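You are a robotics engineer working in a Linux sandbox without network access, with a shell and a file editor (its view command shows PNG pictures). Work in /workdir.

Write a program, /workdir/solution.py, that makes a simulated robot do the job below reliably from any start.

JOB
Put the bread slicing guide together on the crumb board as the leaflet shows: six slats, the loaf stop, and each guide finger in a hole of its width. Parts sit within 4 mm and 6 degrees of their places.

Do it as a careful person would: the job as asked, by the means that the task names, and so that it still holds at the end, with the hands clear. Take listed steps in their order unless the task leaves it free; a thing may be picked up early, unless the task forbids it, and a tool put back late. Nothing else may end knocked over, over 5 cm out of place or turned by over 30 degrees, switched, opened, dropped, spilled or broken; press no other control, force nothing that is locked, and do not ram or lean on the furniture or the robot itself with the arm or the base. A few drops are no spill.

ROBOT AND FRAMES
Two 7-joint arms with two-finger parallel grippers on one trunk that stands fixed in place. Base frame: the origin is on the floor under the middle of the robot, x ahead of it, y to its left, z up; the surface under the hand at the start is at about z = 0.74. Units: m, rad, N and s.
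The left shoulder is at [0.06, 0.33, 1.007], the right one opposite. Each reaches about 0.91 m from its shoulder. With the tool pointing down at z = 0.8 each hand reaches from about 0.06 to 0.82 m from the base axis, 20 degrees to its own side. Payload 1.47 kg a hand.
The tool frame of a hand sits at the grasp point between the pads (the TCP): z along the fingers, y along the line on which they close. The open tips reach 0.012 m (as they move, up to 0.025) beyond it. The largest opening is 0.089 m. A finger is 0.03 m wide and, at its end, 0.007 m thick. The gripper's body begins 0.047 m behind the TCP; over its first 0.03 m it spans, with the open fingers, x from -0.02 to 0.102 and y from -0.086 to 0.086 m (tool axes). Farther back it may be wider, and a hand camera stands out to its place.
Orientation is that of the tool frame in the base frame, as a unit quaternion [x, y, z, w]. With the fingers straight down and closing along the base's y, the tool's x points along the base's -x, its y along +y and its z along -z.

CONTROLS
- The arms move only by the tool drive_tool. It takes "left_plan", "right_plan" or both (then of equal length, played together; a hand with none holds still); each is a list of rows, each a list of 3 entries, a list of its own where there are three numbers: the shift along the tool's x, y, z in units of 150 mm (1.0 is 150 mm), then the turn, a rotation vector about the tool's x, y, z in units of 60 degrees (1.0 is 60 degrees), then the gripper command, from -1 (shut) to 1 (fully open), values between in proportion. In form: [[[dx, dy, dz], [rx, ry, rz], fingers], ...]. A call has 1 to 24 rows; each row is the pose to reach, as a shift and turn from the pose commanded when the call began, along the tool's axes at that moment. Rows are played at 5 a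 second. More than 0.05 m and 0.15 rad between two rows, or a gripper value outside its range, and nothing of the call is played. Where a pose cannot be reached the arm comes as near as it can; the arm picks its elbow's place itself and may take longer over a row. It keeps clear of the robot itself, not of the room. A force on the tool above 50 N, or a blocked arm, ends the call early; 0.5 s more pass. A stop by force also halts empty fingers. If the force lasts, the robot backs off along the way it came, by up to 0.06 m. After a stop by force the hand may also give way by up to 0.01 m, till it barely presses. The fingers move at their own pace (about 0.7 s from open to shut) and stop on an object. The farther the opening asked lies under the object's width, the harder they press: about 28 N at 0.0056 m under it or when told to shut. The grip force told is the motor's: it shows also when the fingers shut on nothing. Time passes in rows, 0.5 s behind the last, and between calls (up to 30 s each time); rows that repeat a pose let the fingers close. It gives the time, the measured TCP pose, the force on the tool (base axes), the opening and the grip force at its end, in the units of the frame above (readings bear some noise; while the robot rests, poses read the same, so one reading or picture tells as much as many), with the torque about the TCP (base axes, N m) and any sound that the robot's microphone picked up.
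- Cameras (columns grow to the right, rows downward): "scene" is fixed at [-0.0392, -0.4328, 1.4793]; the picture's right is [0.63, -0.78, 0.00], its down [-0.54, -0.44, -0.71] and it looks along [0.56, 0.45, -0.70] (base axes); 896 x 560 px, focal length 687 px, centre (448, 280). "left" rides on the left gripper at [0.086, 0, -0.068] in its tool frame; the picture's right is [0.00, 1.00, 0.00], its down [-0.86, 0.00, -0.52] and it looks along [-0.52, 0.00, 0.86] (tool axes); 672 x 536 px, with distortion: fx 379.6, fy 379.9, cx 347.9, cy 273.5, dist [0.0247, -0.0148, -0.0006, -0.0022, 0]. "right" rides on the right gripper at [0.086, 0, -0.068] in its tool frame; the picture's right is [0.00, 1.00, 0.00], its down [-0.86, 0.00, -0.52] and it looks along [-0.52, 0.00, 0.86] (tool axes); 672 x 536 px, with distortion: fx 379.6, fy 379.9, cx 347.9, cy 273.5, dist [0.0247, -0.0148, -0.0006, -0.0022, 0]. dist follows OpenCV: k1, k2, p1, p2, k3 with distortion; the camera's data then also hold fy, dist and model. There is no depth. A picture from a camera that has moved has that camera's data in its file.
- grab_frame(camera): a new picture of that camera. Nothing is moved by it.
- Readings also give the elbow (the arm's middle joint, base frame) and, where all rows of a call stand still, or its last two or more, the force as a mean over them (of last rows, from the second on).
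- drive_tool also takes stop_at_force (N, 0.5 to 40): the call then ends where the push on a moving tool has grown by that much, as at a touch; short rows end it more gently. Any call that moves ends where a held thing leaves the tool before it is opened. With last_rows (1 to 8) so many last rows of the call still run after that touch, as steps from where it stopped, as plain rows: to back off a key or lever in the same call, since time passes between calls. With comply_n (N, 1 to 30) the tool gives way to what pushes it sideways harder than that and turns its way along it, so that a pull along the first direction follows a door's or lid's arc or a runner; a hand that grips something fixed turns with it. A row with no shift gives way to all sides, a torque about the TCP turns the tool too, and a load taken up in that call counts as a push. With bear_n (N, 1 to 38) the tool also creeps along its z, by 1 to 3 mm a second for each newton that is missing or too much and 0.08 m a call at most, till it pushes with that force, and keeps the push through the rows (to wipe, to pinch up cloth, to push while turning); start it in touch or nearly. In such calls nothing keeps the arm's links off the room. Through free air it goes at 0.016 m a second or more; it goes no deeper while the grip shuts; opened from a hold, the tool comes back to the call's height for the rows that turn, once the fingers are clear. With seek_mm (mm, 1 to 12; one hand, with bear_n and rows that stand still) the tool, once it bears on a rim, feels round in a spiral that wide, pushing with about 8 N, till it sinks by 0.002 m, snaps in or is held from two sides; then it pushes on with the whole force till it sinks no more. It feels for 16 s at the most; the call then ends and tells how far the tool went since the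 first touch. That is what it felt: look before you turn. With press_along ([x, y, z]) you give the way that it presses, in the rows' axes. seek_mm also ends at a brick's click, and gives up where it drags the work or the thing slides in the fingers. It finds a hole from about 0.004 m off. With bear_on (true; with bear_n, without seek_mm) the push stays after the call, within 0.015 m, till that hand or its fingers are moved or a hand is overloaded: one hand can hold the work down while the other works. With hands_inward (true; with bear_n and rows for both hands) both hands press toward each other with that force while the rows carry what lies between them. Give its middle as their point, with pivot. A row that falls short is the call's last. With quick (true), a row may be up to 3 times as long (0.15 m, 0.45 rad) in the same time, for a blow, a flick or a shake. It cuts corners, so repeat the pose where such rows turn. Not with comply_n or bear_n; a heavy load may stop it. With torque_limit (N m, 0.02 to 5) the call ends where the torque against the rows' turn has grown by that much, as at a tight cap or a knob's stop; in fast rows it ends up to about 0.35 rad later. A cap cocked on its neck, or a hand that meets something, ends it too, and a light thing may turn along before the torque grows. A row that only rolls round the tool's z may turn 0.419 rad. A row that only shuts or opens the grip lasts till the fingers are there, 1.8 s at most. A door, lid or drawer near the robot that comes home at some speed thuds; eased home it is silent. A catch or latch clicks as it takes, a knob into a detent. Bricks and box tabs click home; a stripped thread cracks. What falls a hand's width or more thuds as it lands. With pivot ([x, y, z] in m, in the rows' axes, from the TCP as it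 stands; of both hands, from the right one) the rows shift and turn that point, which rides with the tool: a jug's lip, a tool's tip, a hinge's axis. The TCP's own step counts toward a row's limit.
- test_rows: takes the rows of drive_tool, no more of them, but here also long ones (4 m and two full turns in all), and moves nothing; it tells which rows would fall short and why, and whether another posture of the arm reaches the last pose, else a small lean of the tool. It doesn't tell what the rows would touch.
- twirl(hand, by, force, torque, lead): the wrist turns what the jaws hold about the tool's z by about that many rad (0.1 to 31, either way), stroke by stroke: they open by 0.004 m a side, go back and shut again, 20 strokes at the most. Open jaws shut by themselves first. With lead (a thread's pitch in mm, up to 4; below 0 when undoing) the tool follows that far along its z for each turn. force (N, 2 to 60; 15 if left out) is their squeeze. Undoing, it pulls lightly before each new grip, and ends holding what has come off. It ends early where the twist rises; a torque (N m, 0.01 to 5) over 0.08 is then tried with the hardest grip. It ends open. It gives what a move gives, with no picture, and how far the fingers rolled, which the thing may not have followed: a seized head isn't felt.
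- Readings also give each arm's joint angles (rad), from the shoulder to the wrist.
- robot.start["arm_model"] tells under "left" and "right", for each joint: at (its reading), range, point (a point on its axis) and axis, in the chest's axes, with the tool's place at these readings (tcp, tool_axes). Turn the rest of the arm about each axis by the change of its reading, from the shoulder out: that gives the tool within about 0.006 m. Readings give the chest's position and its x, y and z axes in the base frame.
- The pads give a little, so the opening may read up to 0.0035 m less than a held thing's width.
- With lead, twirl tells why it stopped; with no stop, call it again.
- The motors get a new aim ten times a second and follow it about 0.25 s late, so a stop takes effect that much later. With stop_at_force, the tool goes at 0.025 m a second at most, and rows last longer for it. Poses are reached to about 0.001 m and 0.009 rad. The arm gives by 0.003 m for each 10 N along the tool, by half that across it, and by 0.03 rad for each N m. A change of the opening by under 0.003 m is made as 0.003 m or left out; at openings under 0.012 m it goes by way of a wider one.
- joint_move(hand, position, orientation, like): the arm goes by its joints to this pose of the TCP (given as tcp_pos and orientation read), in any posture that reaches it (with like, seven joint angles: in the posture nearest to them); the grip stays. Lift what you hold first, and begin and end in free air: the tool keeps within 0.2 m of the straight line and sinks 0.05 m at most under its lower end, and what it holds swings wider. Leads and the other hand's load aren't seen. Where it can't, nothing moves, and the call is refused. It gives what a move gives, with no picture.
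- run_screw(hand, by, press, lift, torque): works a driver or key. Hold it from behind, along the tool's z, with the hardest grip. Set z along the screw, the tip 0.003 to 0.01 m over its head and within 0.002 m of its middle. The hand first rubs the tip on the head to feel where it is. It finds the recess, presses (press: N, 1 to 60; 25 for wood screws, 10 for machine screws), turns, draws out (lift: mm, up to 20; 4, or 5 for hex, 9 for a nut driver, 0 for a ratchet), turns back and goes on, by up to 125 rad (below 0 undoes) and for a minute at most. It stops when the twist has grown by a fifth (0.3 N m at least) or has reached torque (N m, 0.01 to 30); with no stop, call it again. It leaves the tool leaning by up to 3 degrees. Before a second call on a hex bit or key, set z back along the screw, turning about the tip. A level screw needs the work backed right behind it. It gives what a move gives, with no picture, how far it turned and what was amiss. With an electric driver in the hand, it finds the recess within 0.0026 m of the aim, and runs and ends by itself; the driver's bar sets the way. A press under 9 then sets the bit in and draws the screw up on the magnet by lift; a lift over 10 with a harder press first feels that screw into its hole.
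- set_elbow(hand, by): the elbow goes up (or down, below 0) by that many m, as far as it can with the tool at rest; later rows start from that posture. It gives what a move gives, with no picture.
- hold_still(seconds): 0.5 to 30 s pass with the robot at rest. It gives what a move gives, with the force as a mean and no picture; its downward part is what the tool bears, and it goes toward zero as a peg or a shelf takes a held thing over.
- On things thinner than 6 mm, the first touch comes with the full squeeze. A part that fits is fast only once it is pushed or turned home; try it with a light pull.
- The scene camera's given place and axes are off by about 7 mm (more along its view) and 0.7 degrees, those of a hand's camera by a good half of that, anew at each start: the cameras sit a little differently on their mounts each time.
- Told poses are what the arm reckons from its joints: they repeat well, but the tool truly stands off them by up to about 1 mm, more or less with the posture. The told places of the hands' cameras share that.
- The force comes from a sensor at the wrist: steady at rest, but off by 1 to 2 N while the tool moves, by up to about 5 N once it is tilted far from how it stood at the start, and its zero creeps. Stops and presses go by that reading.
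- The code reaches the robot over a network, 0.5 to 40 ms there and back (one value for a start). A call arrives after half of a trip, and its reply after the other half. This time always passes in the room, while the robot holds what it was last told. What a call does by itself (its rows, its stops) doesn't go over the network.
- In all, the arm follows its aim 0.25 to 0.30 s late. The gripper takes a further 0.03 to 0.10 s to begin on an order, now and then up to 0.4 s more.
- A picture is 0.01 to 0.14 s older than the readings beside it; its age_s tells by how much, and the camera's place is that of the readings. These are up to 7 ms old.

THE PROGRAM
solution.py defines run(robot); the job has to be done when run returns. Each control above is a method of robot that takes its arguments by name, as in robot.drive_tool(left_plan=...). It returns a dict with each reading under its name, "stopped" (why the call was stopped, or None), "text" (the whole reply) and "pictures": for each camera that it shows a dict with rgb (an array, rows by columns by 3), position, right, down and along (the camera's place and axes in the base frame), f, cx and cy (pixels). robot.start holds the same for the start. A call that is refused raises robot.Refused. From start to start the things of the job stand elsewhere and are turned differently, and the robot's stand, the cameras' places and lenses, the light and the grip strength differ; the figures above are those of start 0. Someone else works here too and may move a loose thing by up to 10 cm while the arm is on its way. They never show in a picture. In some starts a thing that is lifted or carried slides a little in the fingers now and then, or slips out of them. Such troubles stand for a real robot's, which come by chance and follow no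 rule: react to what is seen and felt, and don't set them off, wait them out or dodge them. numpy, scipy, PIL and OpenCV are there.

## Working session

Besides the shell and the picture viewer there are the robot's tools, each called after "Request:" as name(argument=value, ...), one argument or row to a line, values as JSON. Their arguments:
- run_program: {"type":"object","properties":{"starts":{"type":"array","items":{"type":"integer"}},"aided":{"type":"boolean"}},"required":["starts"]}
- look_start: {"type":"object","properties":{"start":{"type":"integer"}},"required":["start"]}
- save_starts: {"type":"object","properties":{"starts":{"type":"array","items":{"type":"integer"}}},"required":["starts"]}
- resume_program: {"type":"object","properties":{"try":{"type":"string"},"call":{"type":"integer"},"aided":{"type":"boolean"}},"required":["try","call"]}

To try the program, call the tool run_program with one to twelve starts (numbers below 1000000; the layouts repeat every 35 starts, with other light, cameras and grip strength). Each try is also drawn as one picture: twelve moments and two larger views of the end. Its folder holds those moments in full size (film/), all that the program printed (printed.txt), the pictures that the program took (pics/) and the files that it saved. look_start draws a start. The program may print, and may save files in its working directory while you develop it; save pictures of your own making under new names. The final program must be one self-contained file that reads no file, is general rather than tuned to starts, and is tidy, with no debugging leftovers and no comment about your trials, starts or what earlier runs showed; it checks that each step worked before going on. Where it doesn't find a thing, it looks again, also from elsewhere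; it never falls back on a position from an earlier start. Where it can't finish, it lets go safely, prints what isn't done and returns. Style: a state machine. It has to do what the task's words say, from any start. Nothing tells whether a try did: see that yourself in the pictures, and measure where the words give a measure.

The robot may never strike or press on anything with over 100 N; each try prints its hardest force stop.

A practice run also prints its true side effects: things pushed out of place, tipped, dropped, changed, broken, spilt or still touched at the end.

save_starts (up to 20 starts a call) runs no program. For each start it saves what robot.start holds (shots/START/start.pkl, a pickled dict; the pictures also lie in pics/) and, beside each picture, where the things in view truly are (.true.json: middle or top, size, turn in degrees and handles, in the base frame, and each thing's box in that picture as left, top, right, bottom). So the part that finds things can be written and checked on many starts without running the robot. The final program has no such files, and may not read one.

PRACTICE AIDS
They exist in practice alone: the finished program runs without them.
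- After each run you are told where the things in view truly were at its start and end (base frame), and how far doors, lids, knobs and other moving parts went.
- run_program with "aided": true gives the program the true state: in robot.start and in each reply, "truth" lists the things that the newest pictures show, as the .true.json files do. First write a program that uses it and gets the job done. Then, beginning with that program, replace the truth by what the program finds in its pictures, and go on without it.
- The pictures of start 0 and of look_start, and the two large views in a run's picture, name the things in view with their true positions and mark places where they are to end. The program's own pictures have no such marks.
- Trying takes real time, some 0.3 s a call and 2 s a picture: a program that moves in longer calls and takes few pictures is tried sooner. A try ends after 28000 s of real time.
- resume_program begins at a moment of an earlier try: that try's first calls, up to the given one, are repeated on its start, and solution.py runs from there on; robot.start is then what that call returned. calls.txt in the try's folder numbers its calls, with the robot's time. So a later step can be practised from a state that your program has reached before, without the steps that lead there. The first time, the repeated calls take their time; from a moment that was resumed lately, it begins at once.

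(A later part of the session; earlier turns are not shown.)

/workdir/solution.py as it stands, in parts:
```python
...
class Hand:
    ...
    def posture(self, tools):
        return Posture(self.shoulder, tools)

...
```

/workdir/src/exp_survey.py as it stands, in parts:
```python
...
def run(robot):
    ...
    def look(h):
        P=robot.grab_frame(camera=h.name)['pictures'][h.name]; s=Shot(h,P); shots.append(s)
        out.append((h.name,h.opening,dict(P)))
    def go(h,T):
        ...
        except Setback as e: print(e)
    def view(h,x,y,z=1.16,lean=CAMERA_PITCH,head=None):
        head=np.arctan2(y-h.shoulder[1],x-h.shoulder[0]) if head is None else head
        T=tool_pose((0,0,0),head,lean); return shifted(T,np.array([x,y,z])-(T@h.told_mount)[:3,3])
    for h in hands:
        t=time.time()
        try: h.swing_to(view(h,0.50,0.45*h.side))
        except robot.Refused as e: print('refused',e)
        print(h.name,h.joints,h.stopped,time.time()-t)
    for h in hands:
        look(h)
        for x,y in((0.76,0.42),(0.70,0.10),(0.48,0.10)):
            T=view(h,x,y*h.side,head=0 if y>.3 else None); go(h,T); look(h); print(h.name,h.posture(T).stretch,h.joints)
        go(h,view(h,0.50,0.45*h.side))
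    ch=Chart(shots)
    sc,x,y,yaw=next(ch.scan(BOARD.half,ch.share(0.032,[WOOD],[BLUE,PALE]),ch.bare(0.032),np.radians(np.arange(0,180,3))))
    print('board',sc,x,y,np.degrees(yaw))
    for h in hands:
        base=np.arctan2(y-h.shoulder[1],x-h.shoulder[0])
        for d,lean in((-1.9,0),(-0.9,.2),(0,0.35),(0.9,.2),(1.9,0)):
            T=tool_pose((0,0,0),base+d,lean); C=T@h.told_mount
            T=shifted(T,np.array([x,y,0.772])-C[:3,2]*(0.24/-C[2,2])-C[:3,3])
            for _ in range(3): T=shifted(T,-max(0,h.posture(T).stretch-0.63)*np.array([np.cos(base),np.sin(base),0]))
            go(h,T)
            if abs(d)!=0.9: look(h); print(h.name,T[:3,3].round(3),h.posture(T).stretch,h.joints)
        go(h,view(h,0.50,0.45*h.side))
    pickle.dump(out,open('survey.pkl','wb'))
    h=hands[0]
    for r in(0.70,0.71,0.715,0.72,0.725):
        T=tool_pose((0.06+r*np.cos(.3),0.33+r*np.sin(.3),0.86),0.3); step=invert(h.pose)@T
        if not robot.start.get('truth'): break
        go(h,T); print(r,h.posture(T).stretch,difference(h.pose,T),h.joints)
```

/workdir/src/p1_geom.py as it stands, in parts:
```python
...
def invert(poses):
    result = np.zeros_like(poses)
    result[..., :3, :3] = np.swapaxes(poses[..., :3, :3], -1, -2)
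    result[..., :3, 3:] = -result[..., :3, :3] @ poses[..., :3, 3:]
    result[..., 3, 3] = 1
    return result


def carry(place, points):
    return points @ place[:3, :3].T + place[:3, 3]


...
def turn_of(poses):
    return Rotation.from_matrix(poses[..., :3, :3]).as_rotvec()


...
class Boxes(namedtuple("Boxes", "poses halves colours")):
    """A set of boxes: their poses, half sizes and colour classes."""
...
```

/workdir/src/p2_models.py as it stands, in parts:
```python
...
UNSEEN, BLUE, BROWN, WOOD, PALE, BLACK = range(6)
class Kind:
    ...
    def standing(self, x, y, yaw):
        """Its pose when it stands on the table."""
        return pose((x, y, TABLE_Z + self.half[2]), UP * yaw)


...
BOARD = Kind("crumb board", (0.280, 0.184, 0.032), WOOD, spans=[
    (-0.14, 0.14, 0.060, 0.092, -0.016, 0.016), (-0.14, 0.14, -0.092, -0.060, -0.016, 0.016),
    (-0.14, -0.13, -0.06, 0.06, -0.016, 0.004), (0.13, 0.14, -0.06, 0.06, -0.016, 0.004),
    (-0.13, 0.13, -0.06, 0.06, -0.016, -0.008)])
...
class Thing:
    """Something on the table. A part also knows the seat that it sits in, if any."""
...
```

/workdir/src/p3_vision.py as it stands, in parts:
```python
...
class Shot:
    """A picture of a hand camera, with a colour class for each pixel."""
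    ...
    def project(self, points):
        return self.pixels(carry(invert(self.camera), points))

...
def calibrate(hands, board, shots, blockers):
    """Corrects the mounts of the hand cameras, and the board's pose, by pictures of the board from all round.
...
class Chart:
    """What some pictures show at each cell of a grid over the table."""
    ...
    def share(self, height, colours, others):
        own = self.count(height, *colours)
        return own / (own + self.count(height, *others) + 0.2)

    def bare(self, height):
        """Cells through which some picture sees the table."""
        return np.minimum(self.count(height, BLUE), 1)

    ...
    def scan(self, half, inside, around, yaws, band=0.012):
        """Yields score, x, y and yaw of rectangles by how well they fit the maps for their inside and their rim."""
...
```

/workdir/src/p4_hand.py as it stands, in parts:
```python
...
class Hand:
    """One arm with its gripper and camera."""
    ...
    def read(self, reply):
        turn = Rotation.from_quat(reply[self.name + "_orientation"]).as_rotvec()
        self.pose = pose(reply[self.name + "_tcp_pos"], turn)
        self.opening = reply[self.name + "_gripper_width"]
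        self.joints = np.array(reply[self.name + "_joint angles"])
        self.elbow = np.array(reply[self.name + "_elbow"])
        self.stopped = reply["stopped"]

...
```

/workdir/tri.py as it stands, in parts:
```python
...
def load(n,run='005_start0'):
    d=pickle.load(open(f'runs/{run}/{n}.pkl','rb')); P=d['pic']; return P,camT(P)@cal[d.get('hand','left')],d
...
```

View /workdir/pics/m.png

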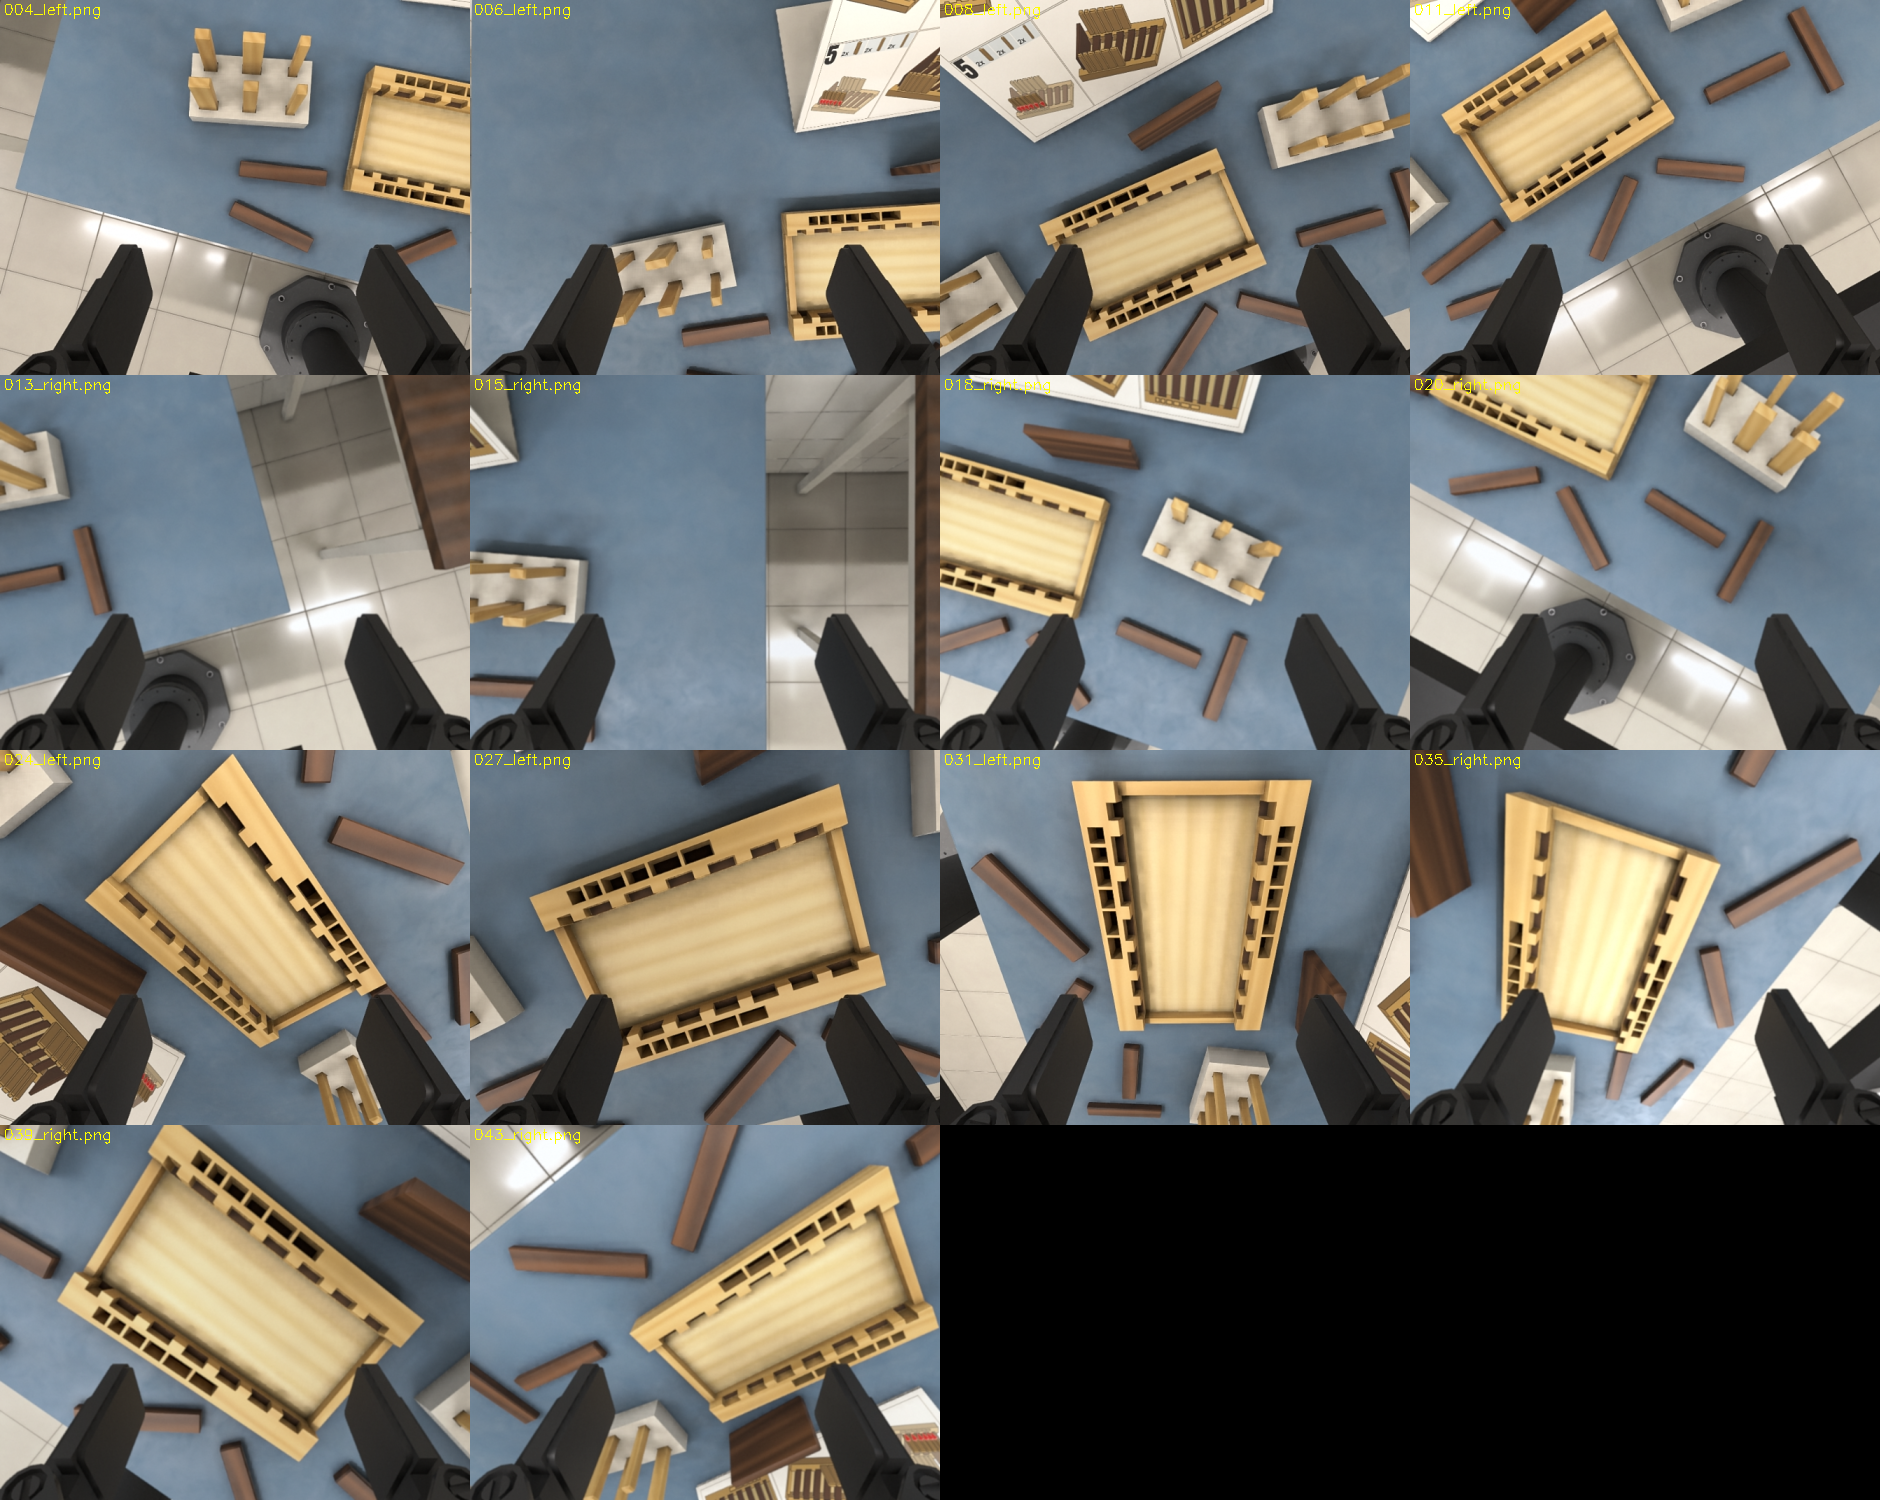

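View /workdir/pics/layouts.png

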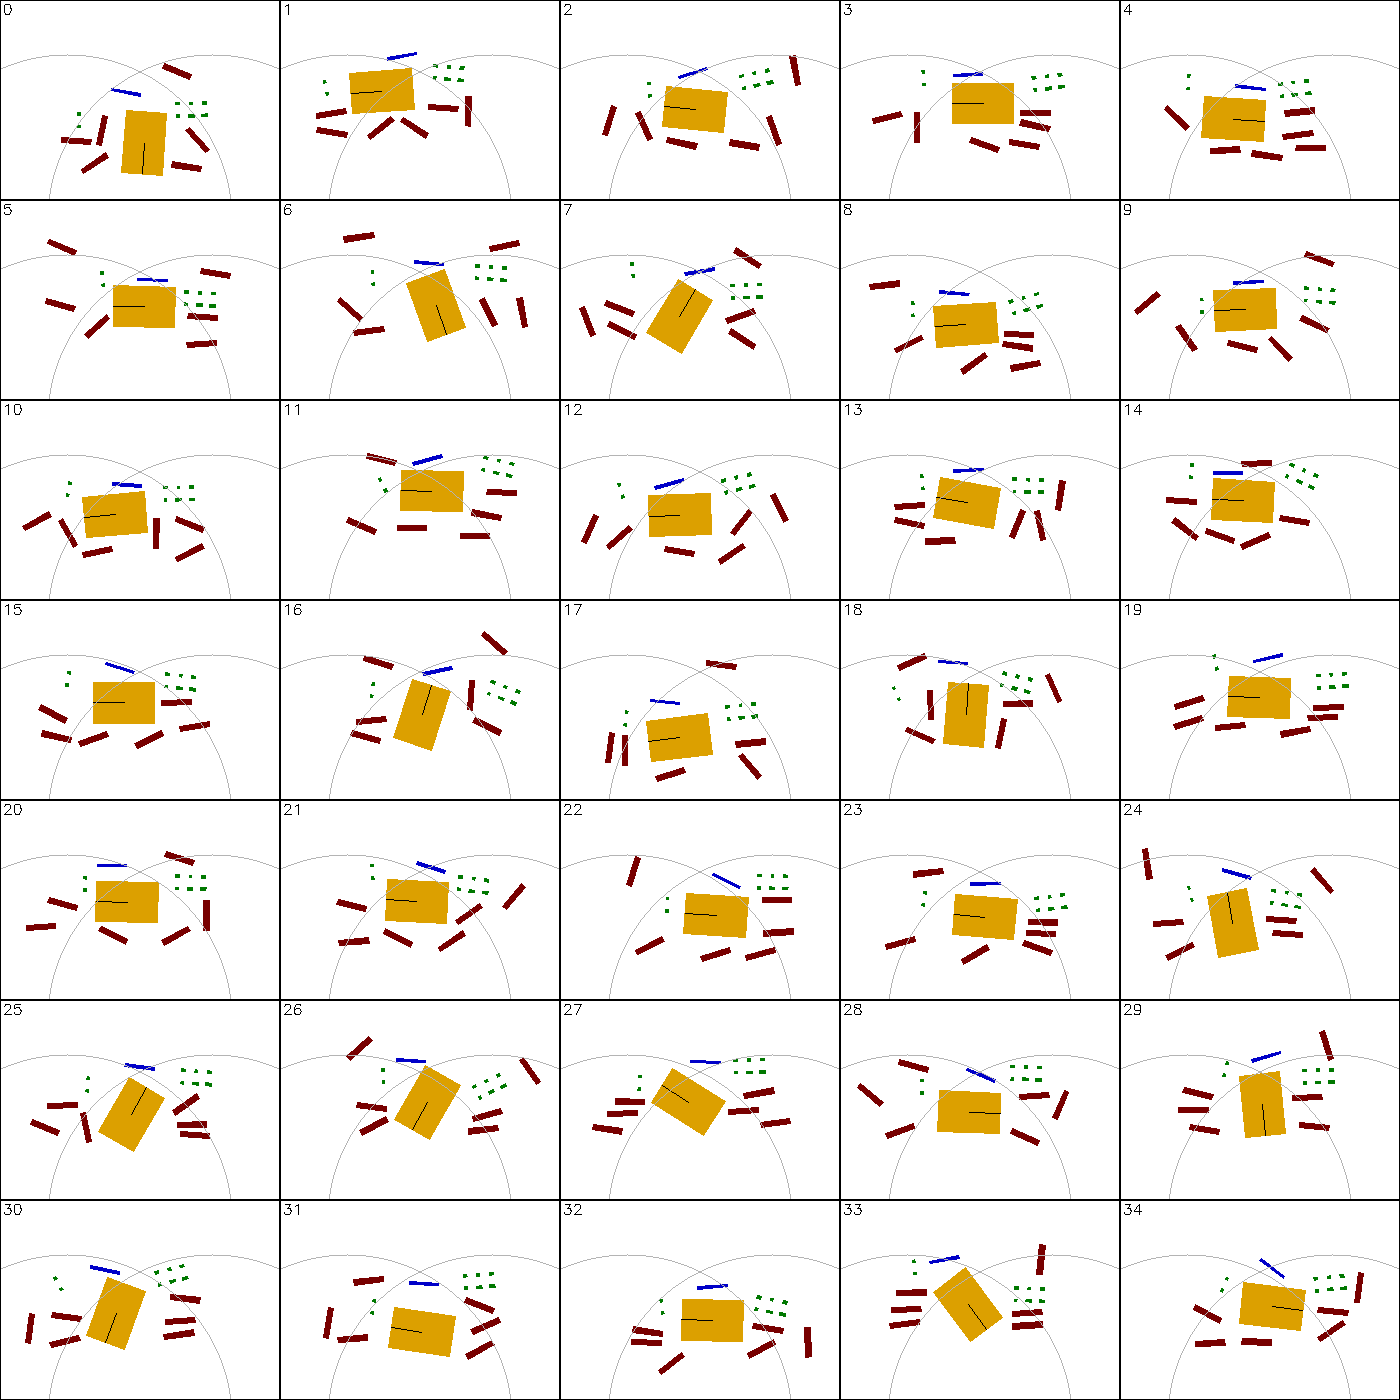

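```bash
cd /workdir && cat > off.py <<'EOF'
# offline harness (dev only)
import pickle,glob,json,sys,time
for _f in sorted(glob.glob('/workdir/src/p[0-9]*.py')): exec(compile(open(_f).read(),_f,'exec'))
np.set_printoptions(precision=4,suppress=True,linewidth=170)
class FakeRobot:
    class Refused(Exception): pass
    def __init__(s,n): s.start=pickle.load(open(f'/workdir/shots/{n%35}/start.pkl','rb'))
def load_survey(run):
    n=int(run.split('start')[-1]); r=FakeRobot(n)
    hands=[Hand(r,'left',1),Hand(r,'right',-1)]; shots=[]
    for name,op,P,*rest in pickle.load(open(f'/workdir/runs/{run}/survey.pkl','rb')):
        h=hands[name=='right']; h.opening=op; shots.append(Shot(h,P))
    return n,hands,shots
def truth(n):
    th={}
    for c in ['scene','left','right']:
        for t in json.load(open(f'/workdir/shots/{n%35}/pics/000_{c}.true.json'))['things']: th[(t['name'],tuple(t['centre']))]=t
    return list(th.values())
PAL=np.array([(0,0,0),(200,120,60),(30,40,130),(60,200,240),(255,255,255),(80,80,80)],np.uint8)
def grid(ims,cols,sc=1,name='r'):
    ims=[cv2.resize(i,None,fx=sc,fy=sc,interpolation=cv2.INTER_AREA if sc<1 else cv2.INTER_CUBIC) for i in ims]
    while len(ims)%cols: ims.append(np.zeros_like(ims[0]))
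    cv2.imwrite(f'/workdir/pics/{name}.png',np.vstack([np.hstack(ims[i:i+cols]) for i in range(0,len(ims),cols)]))
def bgr(s): return s.image[...,::-1].astype(np.uint8).copy()
SIGNS=np.array(list(itertools.product((-1,1),repeat=3)))
def draw(im,s,kind,place,col=(0,0,255),k=1):
    c=carry(place,SIGNS*kind.half)
    if carry(invert(s.camera),c)[:,2].min()<.01: return
    for i in range(8):
        for j in range(i):
            if abs(SIGNS[i]-SIGNS[j]).sum()==2:
                p=(s.project(np.linspace(c[i],c[j],8))+.5)*k-.5
                cv2.polylines(im,[(p*8).astype(np.int32)],False,col,1,cv2.LINE_AA,3)
def yaw_of(T): return np.degrees(np.arctan2(T[1,0],T[0,0]))
NONE=Boxes(np.zeros((0,4,4)),np.zeros((0,3)),np.zeros(0,int))
EOF
cat > t2.py <<'EOF'
from off import *
for run in ('006_start1','006_start3'):
    n,hands,shots=load_survey(run)
    t=time.time(); ch=Chart(shots[:8])
    sc,x,y,yaw=next(ch.scan(BOARD.half,ch.share(0.032,[WOOD],[BLUE,PALE]),ch.bare(0.032),np.radians(np.arange(0,180,3))))
    print(sc,x,y,np.degrees(yaw),time.time()-t,[ (t['centre'],t['yaw']) for t in truth(n) if t['name']=='crumb board'])
    for f in (np.pi,0):
        for h in hands: h.mount_error=np.eye(4)
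        b=Thing(BOARD,BOARD.standing(x,y,yaw+f)); t=time.time()
        q=calibrate(hands,b,shots[8:],NONE)
        print(q,b.position,yaw_of(b.pose),[np.r_[h.mount_error[:3,3],turn_of(h.mount_error)] for h in hands],time.time()-t)
grid([x for s in shots[:8] for x in (bgr(s),PAL[s.classes])],4,0.7)
EOF
python t2.py; cat lf.py
```

```text
0.64951086 0.6440000000000005 0.16800000000000093 93.0 0.6439452171325684 [([0.645, 0.173, 0.756], -86.0)]
0.9908466819221968 [0.6444 0.1727 0.756 ] -86.04784765071108 [array([-0.0059, -0.0009,  0.0005, -0.0001,  0.0013, -0.0008]), array([-0.0015,  0.0011,  0.0003, -0.0038, -0.0035,  0.0017])] 0.42508554458618164
0.5436241610738255 [0.6444 0.1727 0.756 ] 93.87987778170388 [array([-0.0057, -0.0007,  0.0005,  0.0006,  0.0008,  0.0003]), array([-0.0014,  0.0011,  0.0005, -0.0035, -0.0037,  0.0029])] 0.3529391288757324
0.6542384 0.5920000000000004 -0.011999999999999234 90.0 0.6346511840820312 [([0.588, -0.014, 0.756], -90.0)]
0.9867256637168141 [ 0.5883 -0.0137  0.7559] -89.52427631518766 [array([ 0.0026,  0.0001, -0.0019, -0.0052, -0.0024, -0.005 ]), array([-0.    ,  0.0032, -0.0036, -0.0015, -0.0012,  0.0054])] 0.38736867904663086
0.5476718403547672 [ 0.5883 -0.0138  0.7559] 90.48862708156312 [array([ 0.0027,  0.0002, -0.0018, -0.0047, -0.0027, -0.0053]), array([-0.0001,  0.0032, -0.0035, -0.0013, -0.001 ,  0.0052])] 0.30776309967041016
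from tri import *
st=pickle.load(open('shots/1/start.pkl','rb')); P=st['pictures']['scene']
def ray(P,u,v):
    d=P['along']+P['right']*(u-P['cx'])/P['f']+P['down']*(v-P['cy'])/P['f']; return d
def onz(P,u,v,z):
    d=ray(P,u,v); return P['position']+d*(z-P['position'][2])/d[2]
np.set_printoptions(precision=3)
bl=onz(P,603,212,.74); br=onz(P,718,387,.74); print(bl,br,np.linalg.norm(bl-br),onz(P,830,362,.74))
e=(br-bl)/np.linalg.norm(br-bl)
for c,(u,v) in((bl,(708,72)),(br,(870,236))):
    d=ray(P,u,v); X=P['position']+d*((c-P['position'])@e)/(d@e); print(X,X-c,np.linalg.norm(X-c))
print([onz(P,*q,.74) for q in((360,85),(668,65),(370,480),(890,510))])
# rectified leaflet zones of all starts
o=[]
for s in range(35):
    st=pickle.load(open(f'shots/{s}/start.pkl','rb')); P=st['pictures']['scene']
    gx,gy=np.meshgrid(np.arange(1.35,.2,-.005),np.arange(.8,-.8,-.005),indexing='ij')
    X=np.stack([gx,gy,0*gx+.74],-1)-P['position']; z=X@P['along']
    im=cv2.remap(P['rgb'],(P['f']*(X@P['right'])/z+P['cx']).astype(np.float32),(P['f']*(X@P['down'])/z+P['cy']).astype(np.float32),cv2.INTER_LINEAR)[...,::-1].copy()
    for x in(.4,.6,.8,1.0,1.2):
        for y in(-.6,-.3,0,.3,.6): cv2.circle(im,(int((.8-y)*200),int((1.35-x)*200)),1,(0,0,255),-1)
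    cv2.putText(im,str(s),(2,14),0,.5,(0,255,255)); o.append(im)
stack([o[i:i+5] for i in range(0,35,5)])
```

View /workdir/pics/r.png

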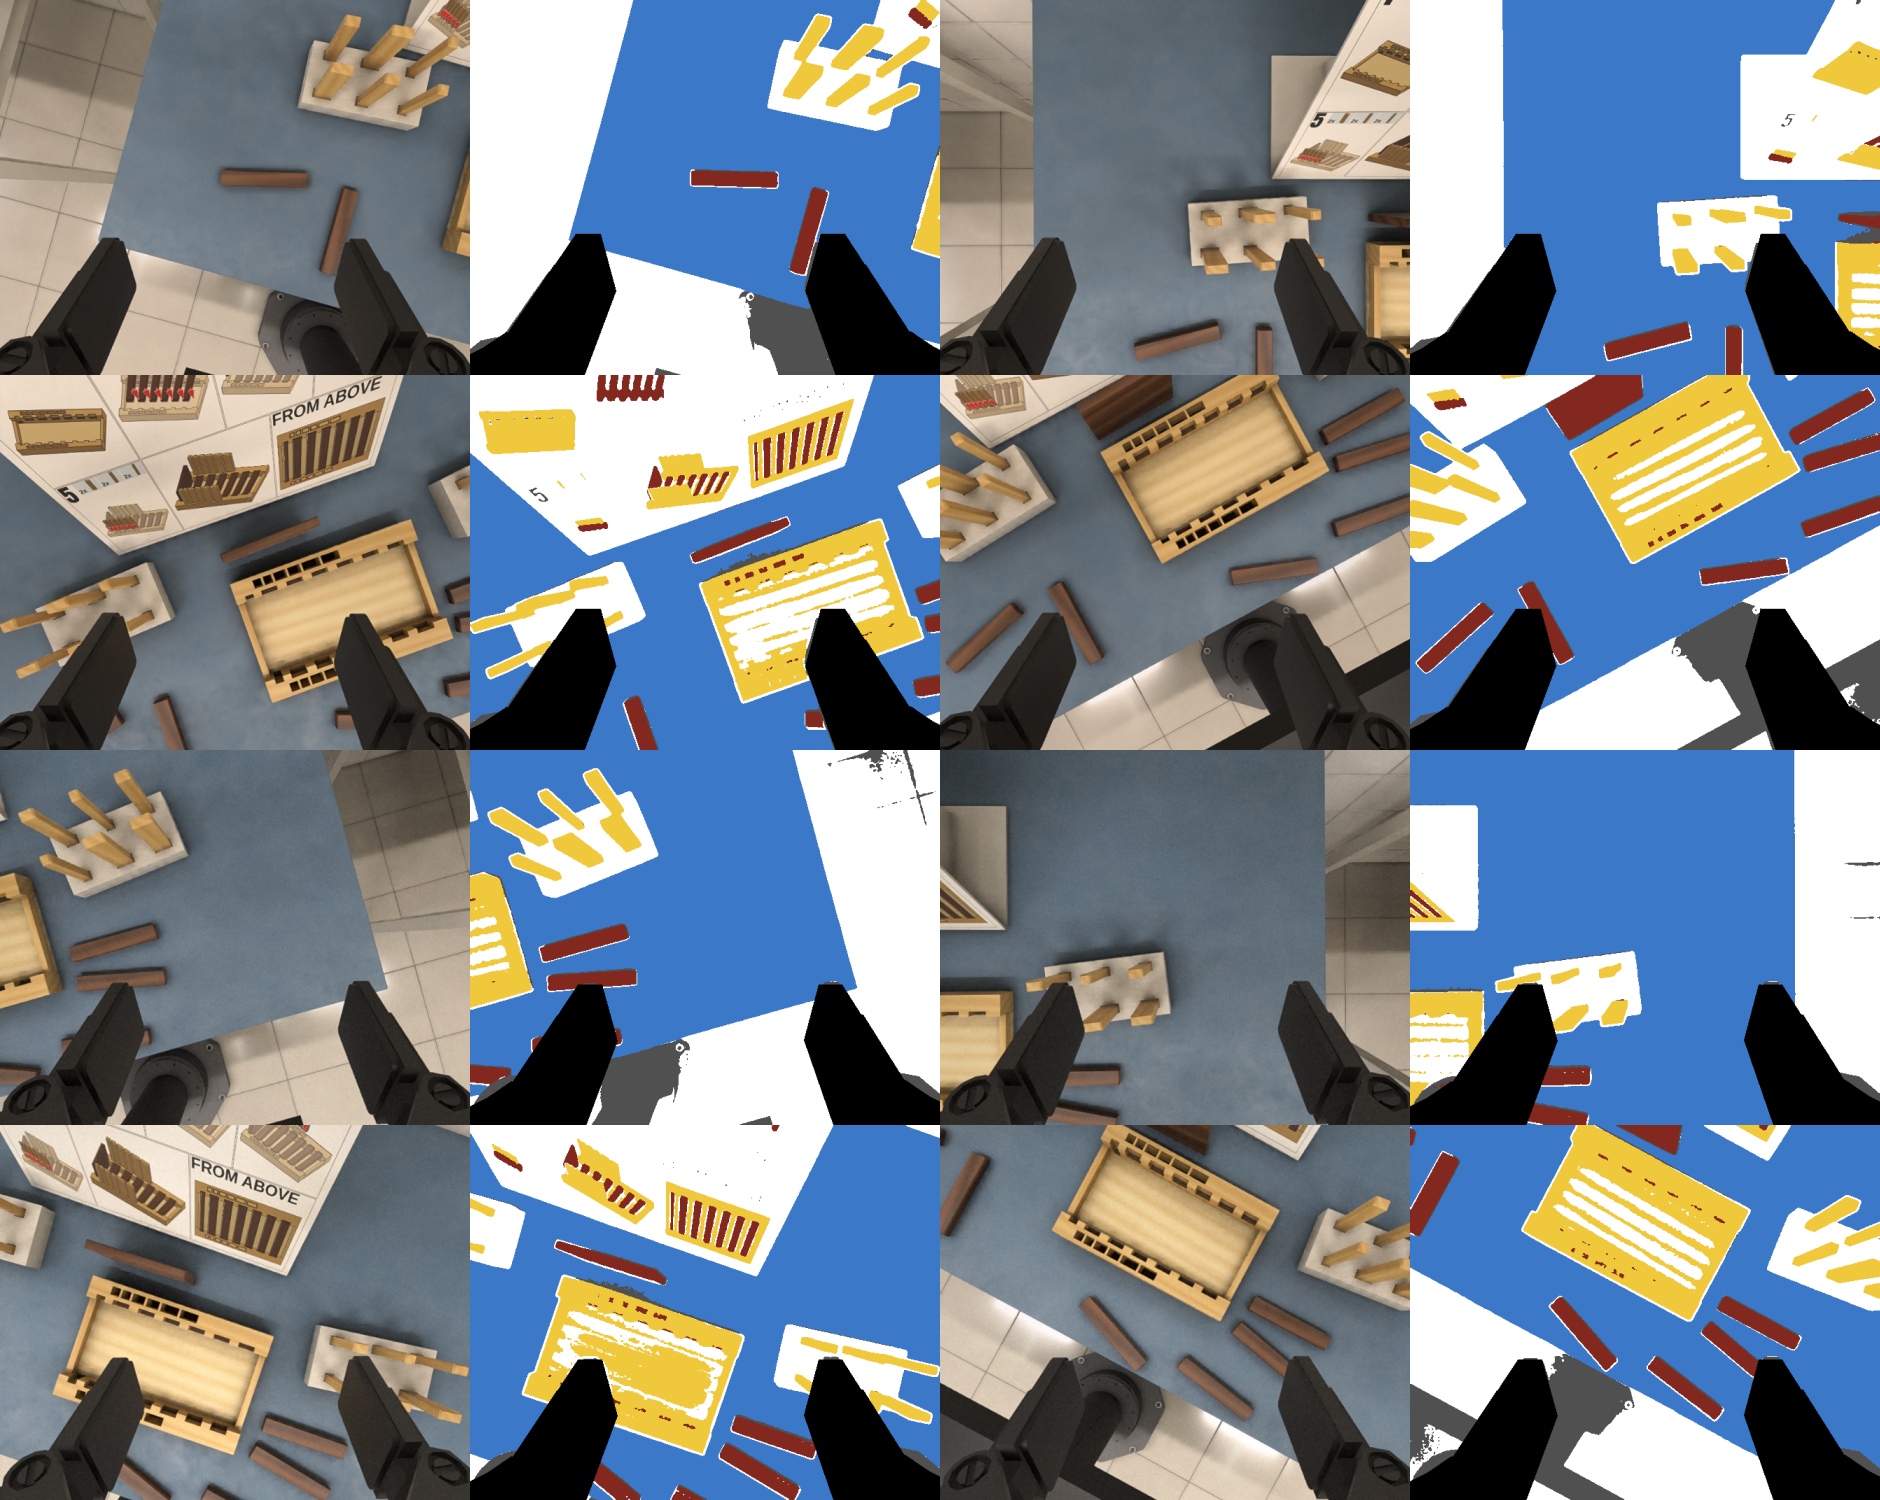

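```bash
cd /workdir && python - <<'EOF'
s=open('src/exp_survey.py').read()
s=s[:s.index("    h=hands[0]\n    for r in")]
s=s.replace("P=robot.grab_frame(camera=h.name)['pictures'][h.name]; s=Shot(h,P); shots.append(s)\n        out.append((h.name,h.opening,dict(P)))","R=robot.grab_frame(camera=h.name); P=R['pictures'][h.name]; s=Shot(h,P); shots.append(s)\n        out.append((h.name,h.opening,dict(P),R.get('truth')))")
s=s.replace("        print(h.name,h.joints,h.stopped,time.time()-t)\n","").replace("; print(h.name,h.posture(T).stretch,h.joints)","").replace("; print(h.name,T[:3,3].round(3),h.posture(T).stretch,h.joints)","")
open('src/exp_survey.py','w').write(s)
EOF
cat src/p[1-4]*.py src/exp_survey.py > solution.py; tail -32 solution.py
```

```text
    out=[]; shots=[]
    def look(h):
        R=robot.grab_frame(camera=h.name); P=R['pictures'][h.name]; s=Shot(h,P); shots.append(s)
        out.append((h.name,h.opening,dict(P),R.get('truth')))
    def go(h,T):
        try: h.follow(straight(h.pose,T))
        except Setback as e: print(e)
    def view(h,x,y,z=1.16,lean=CAMERA_PITCH,head=None):
        head=np.arctan2(y-h.shoulder[1],x-h.shoulder[0]) if head is None else head
        T=tool_pose((0,0,0),head,lean); return shifted(T,np.array([x,y,z])-(T@h.told_mount)[:3,3])
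    for h in hands:
        t=time.time()
        try: h.swing_to(view(h,0.50,0.45*h.side))
        except robot.Refused as e: print('refused',e)
    for h in hands:
        look(h)
        for x,y in((0.76,0.42),(0.70,0.10),(0.48,0.10)):
            T=view(h,x,y*h.side,head=0 if y>.3 else None); go(h,T); look(h)
        go(h,view(h,0.50,0.45*h.side))
    ch=Chart(shots)
    sc,x,y,yaw=next(ch.scan(BOARD.half,ch.share(0.032,[WOOD],[BLUE,PALE]),ch.bare(0.032),np.radians(np.arange(0,180,3))))
    print('board',sc,x,y,np.degrees(yaw))
    for h in hands:
        base=np.arctan2(y-h.shoulder[1],x-h.shoulder[0])
        for d,lean in((-1.9,0),(-0.9,.2),(0,0.35),(0.9,.2),(1.9,0)):
            T=tool_pose((0,0,0),base+d,lean); C=T@h.told_mount
            T=shifted(T,np.array([x,y,0.772])-C[:3,2]*(0.24/-C[2,2])-C[:3,3])
            for _ in range(3): T=shifted(T,-max(0,h.posture(T).stretch-0.63)*np.array([np.cos(base),np.sin(base),0]))
            go(h,T)
            if abs(d)!=0.9: look(h)
        go(h,view(h,0.50,0.45*h.side))
    pickle.dump(out,open('survey.pkl','wb'))
```

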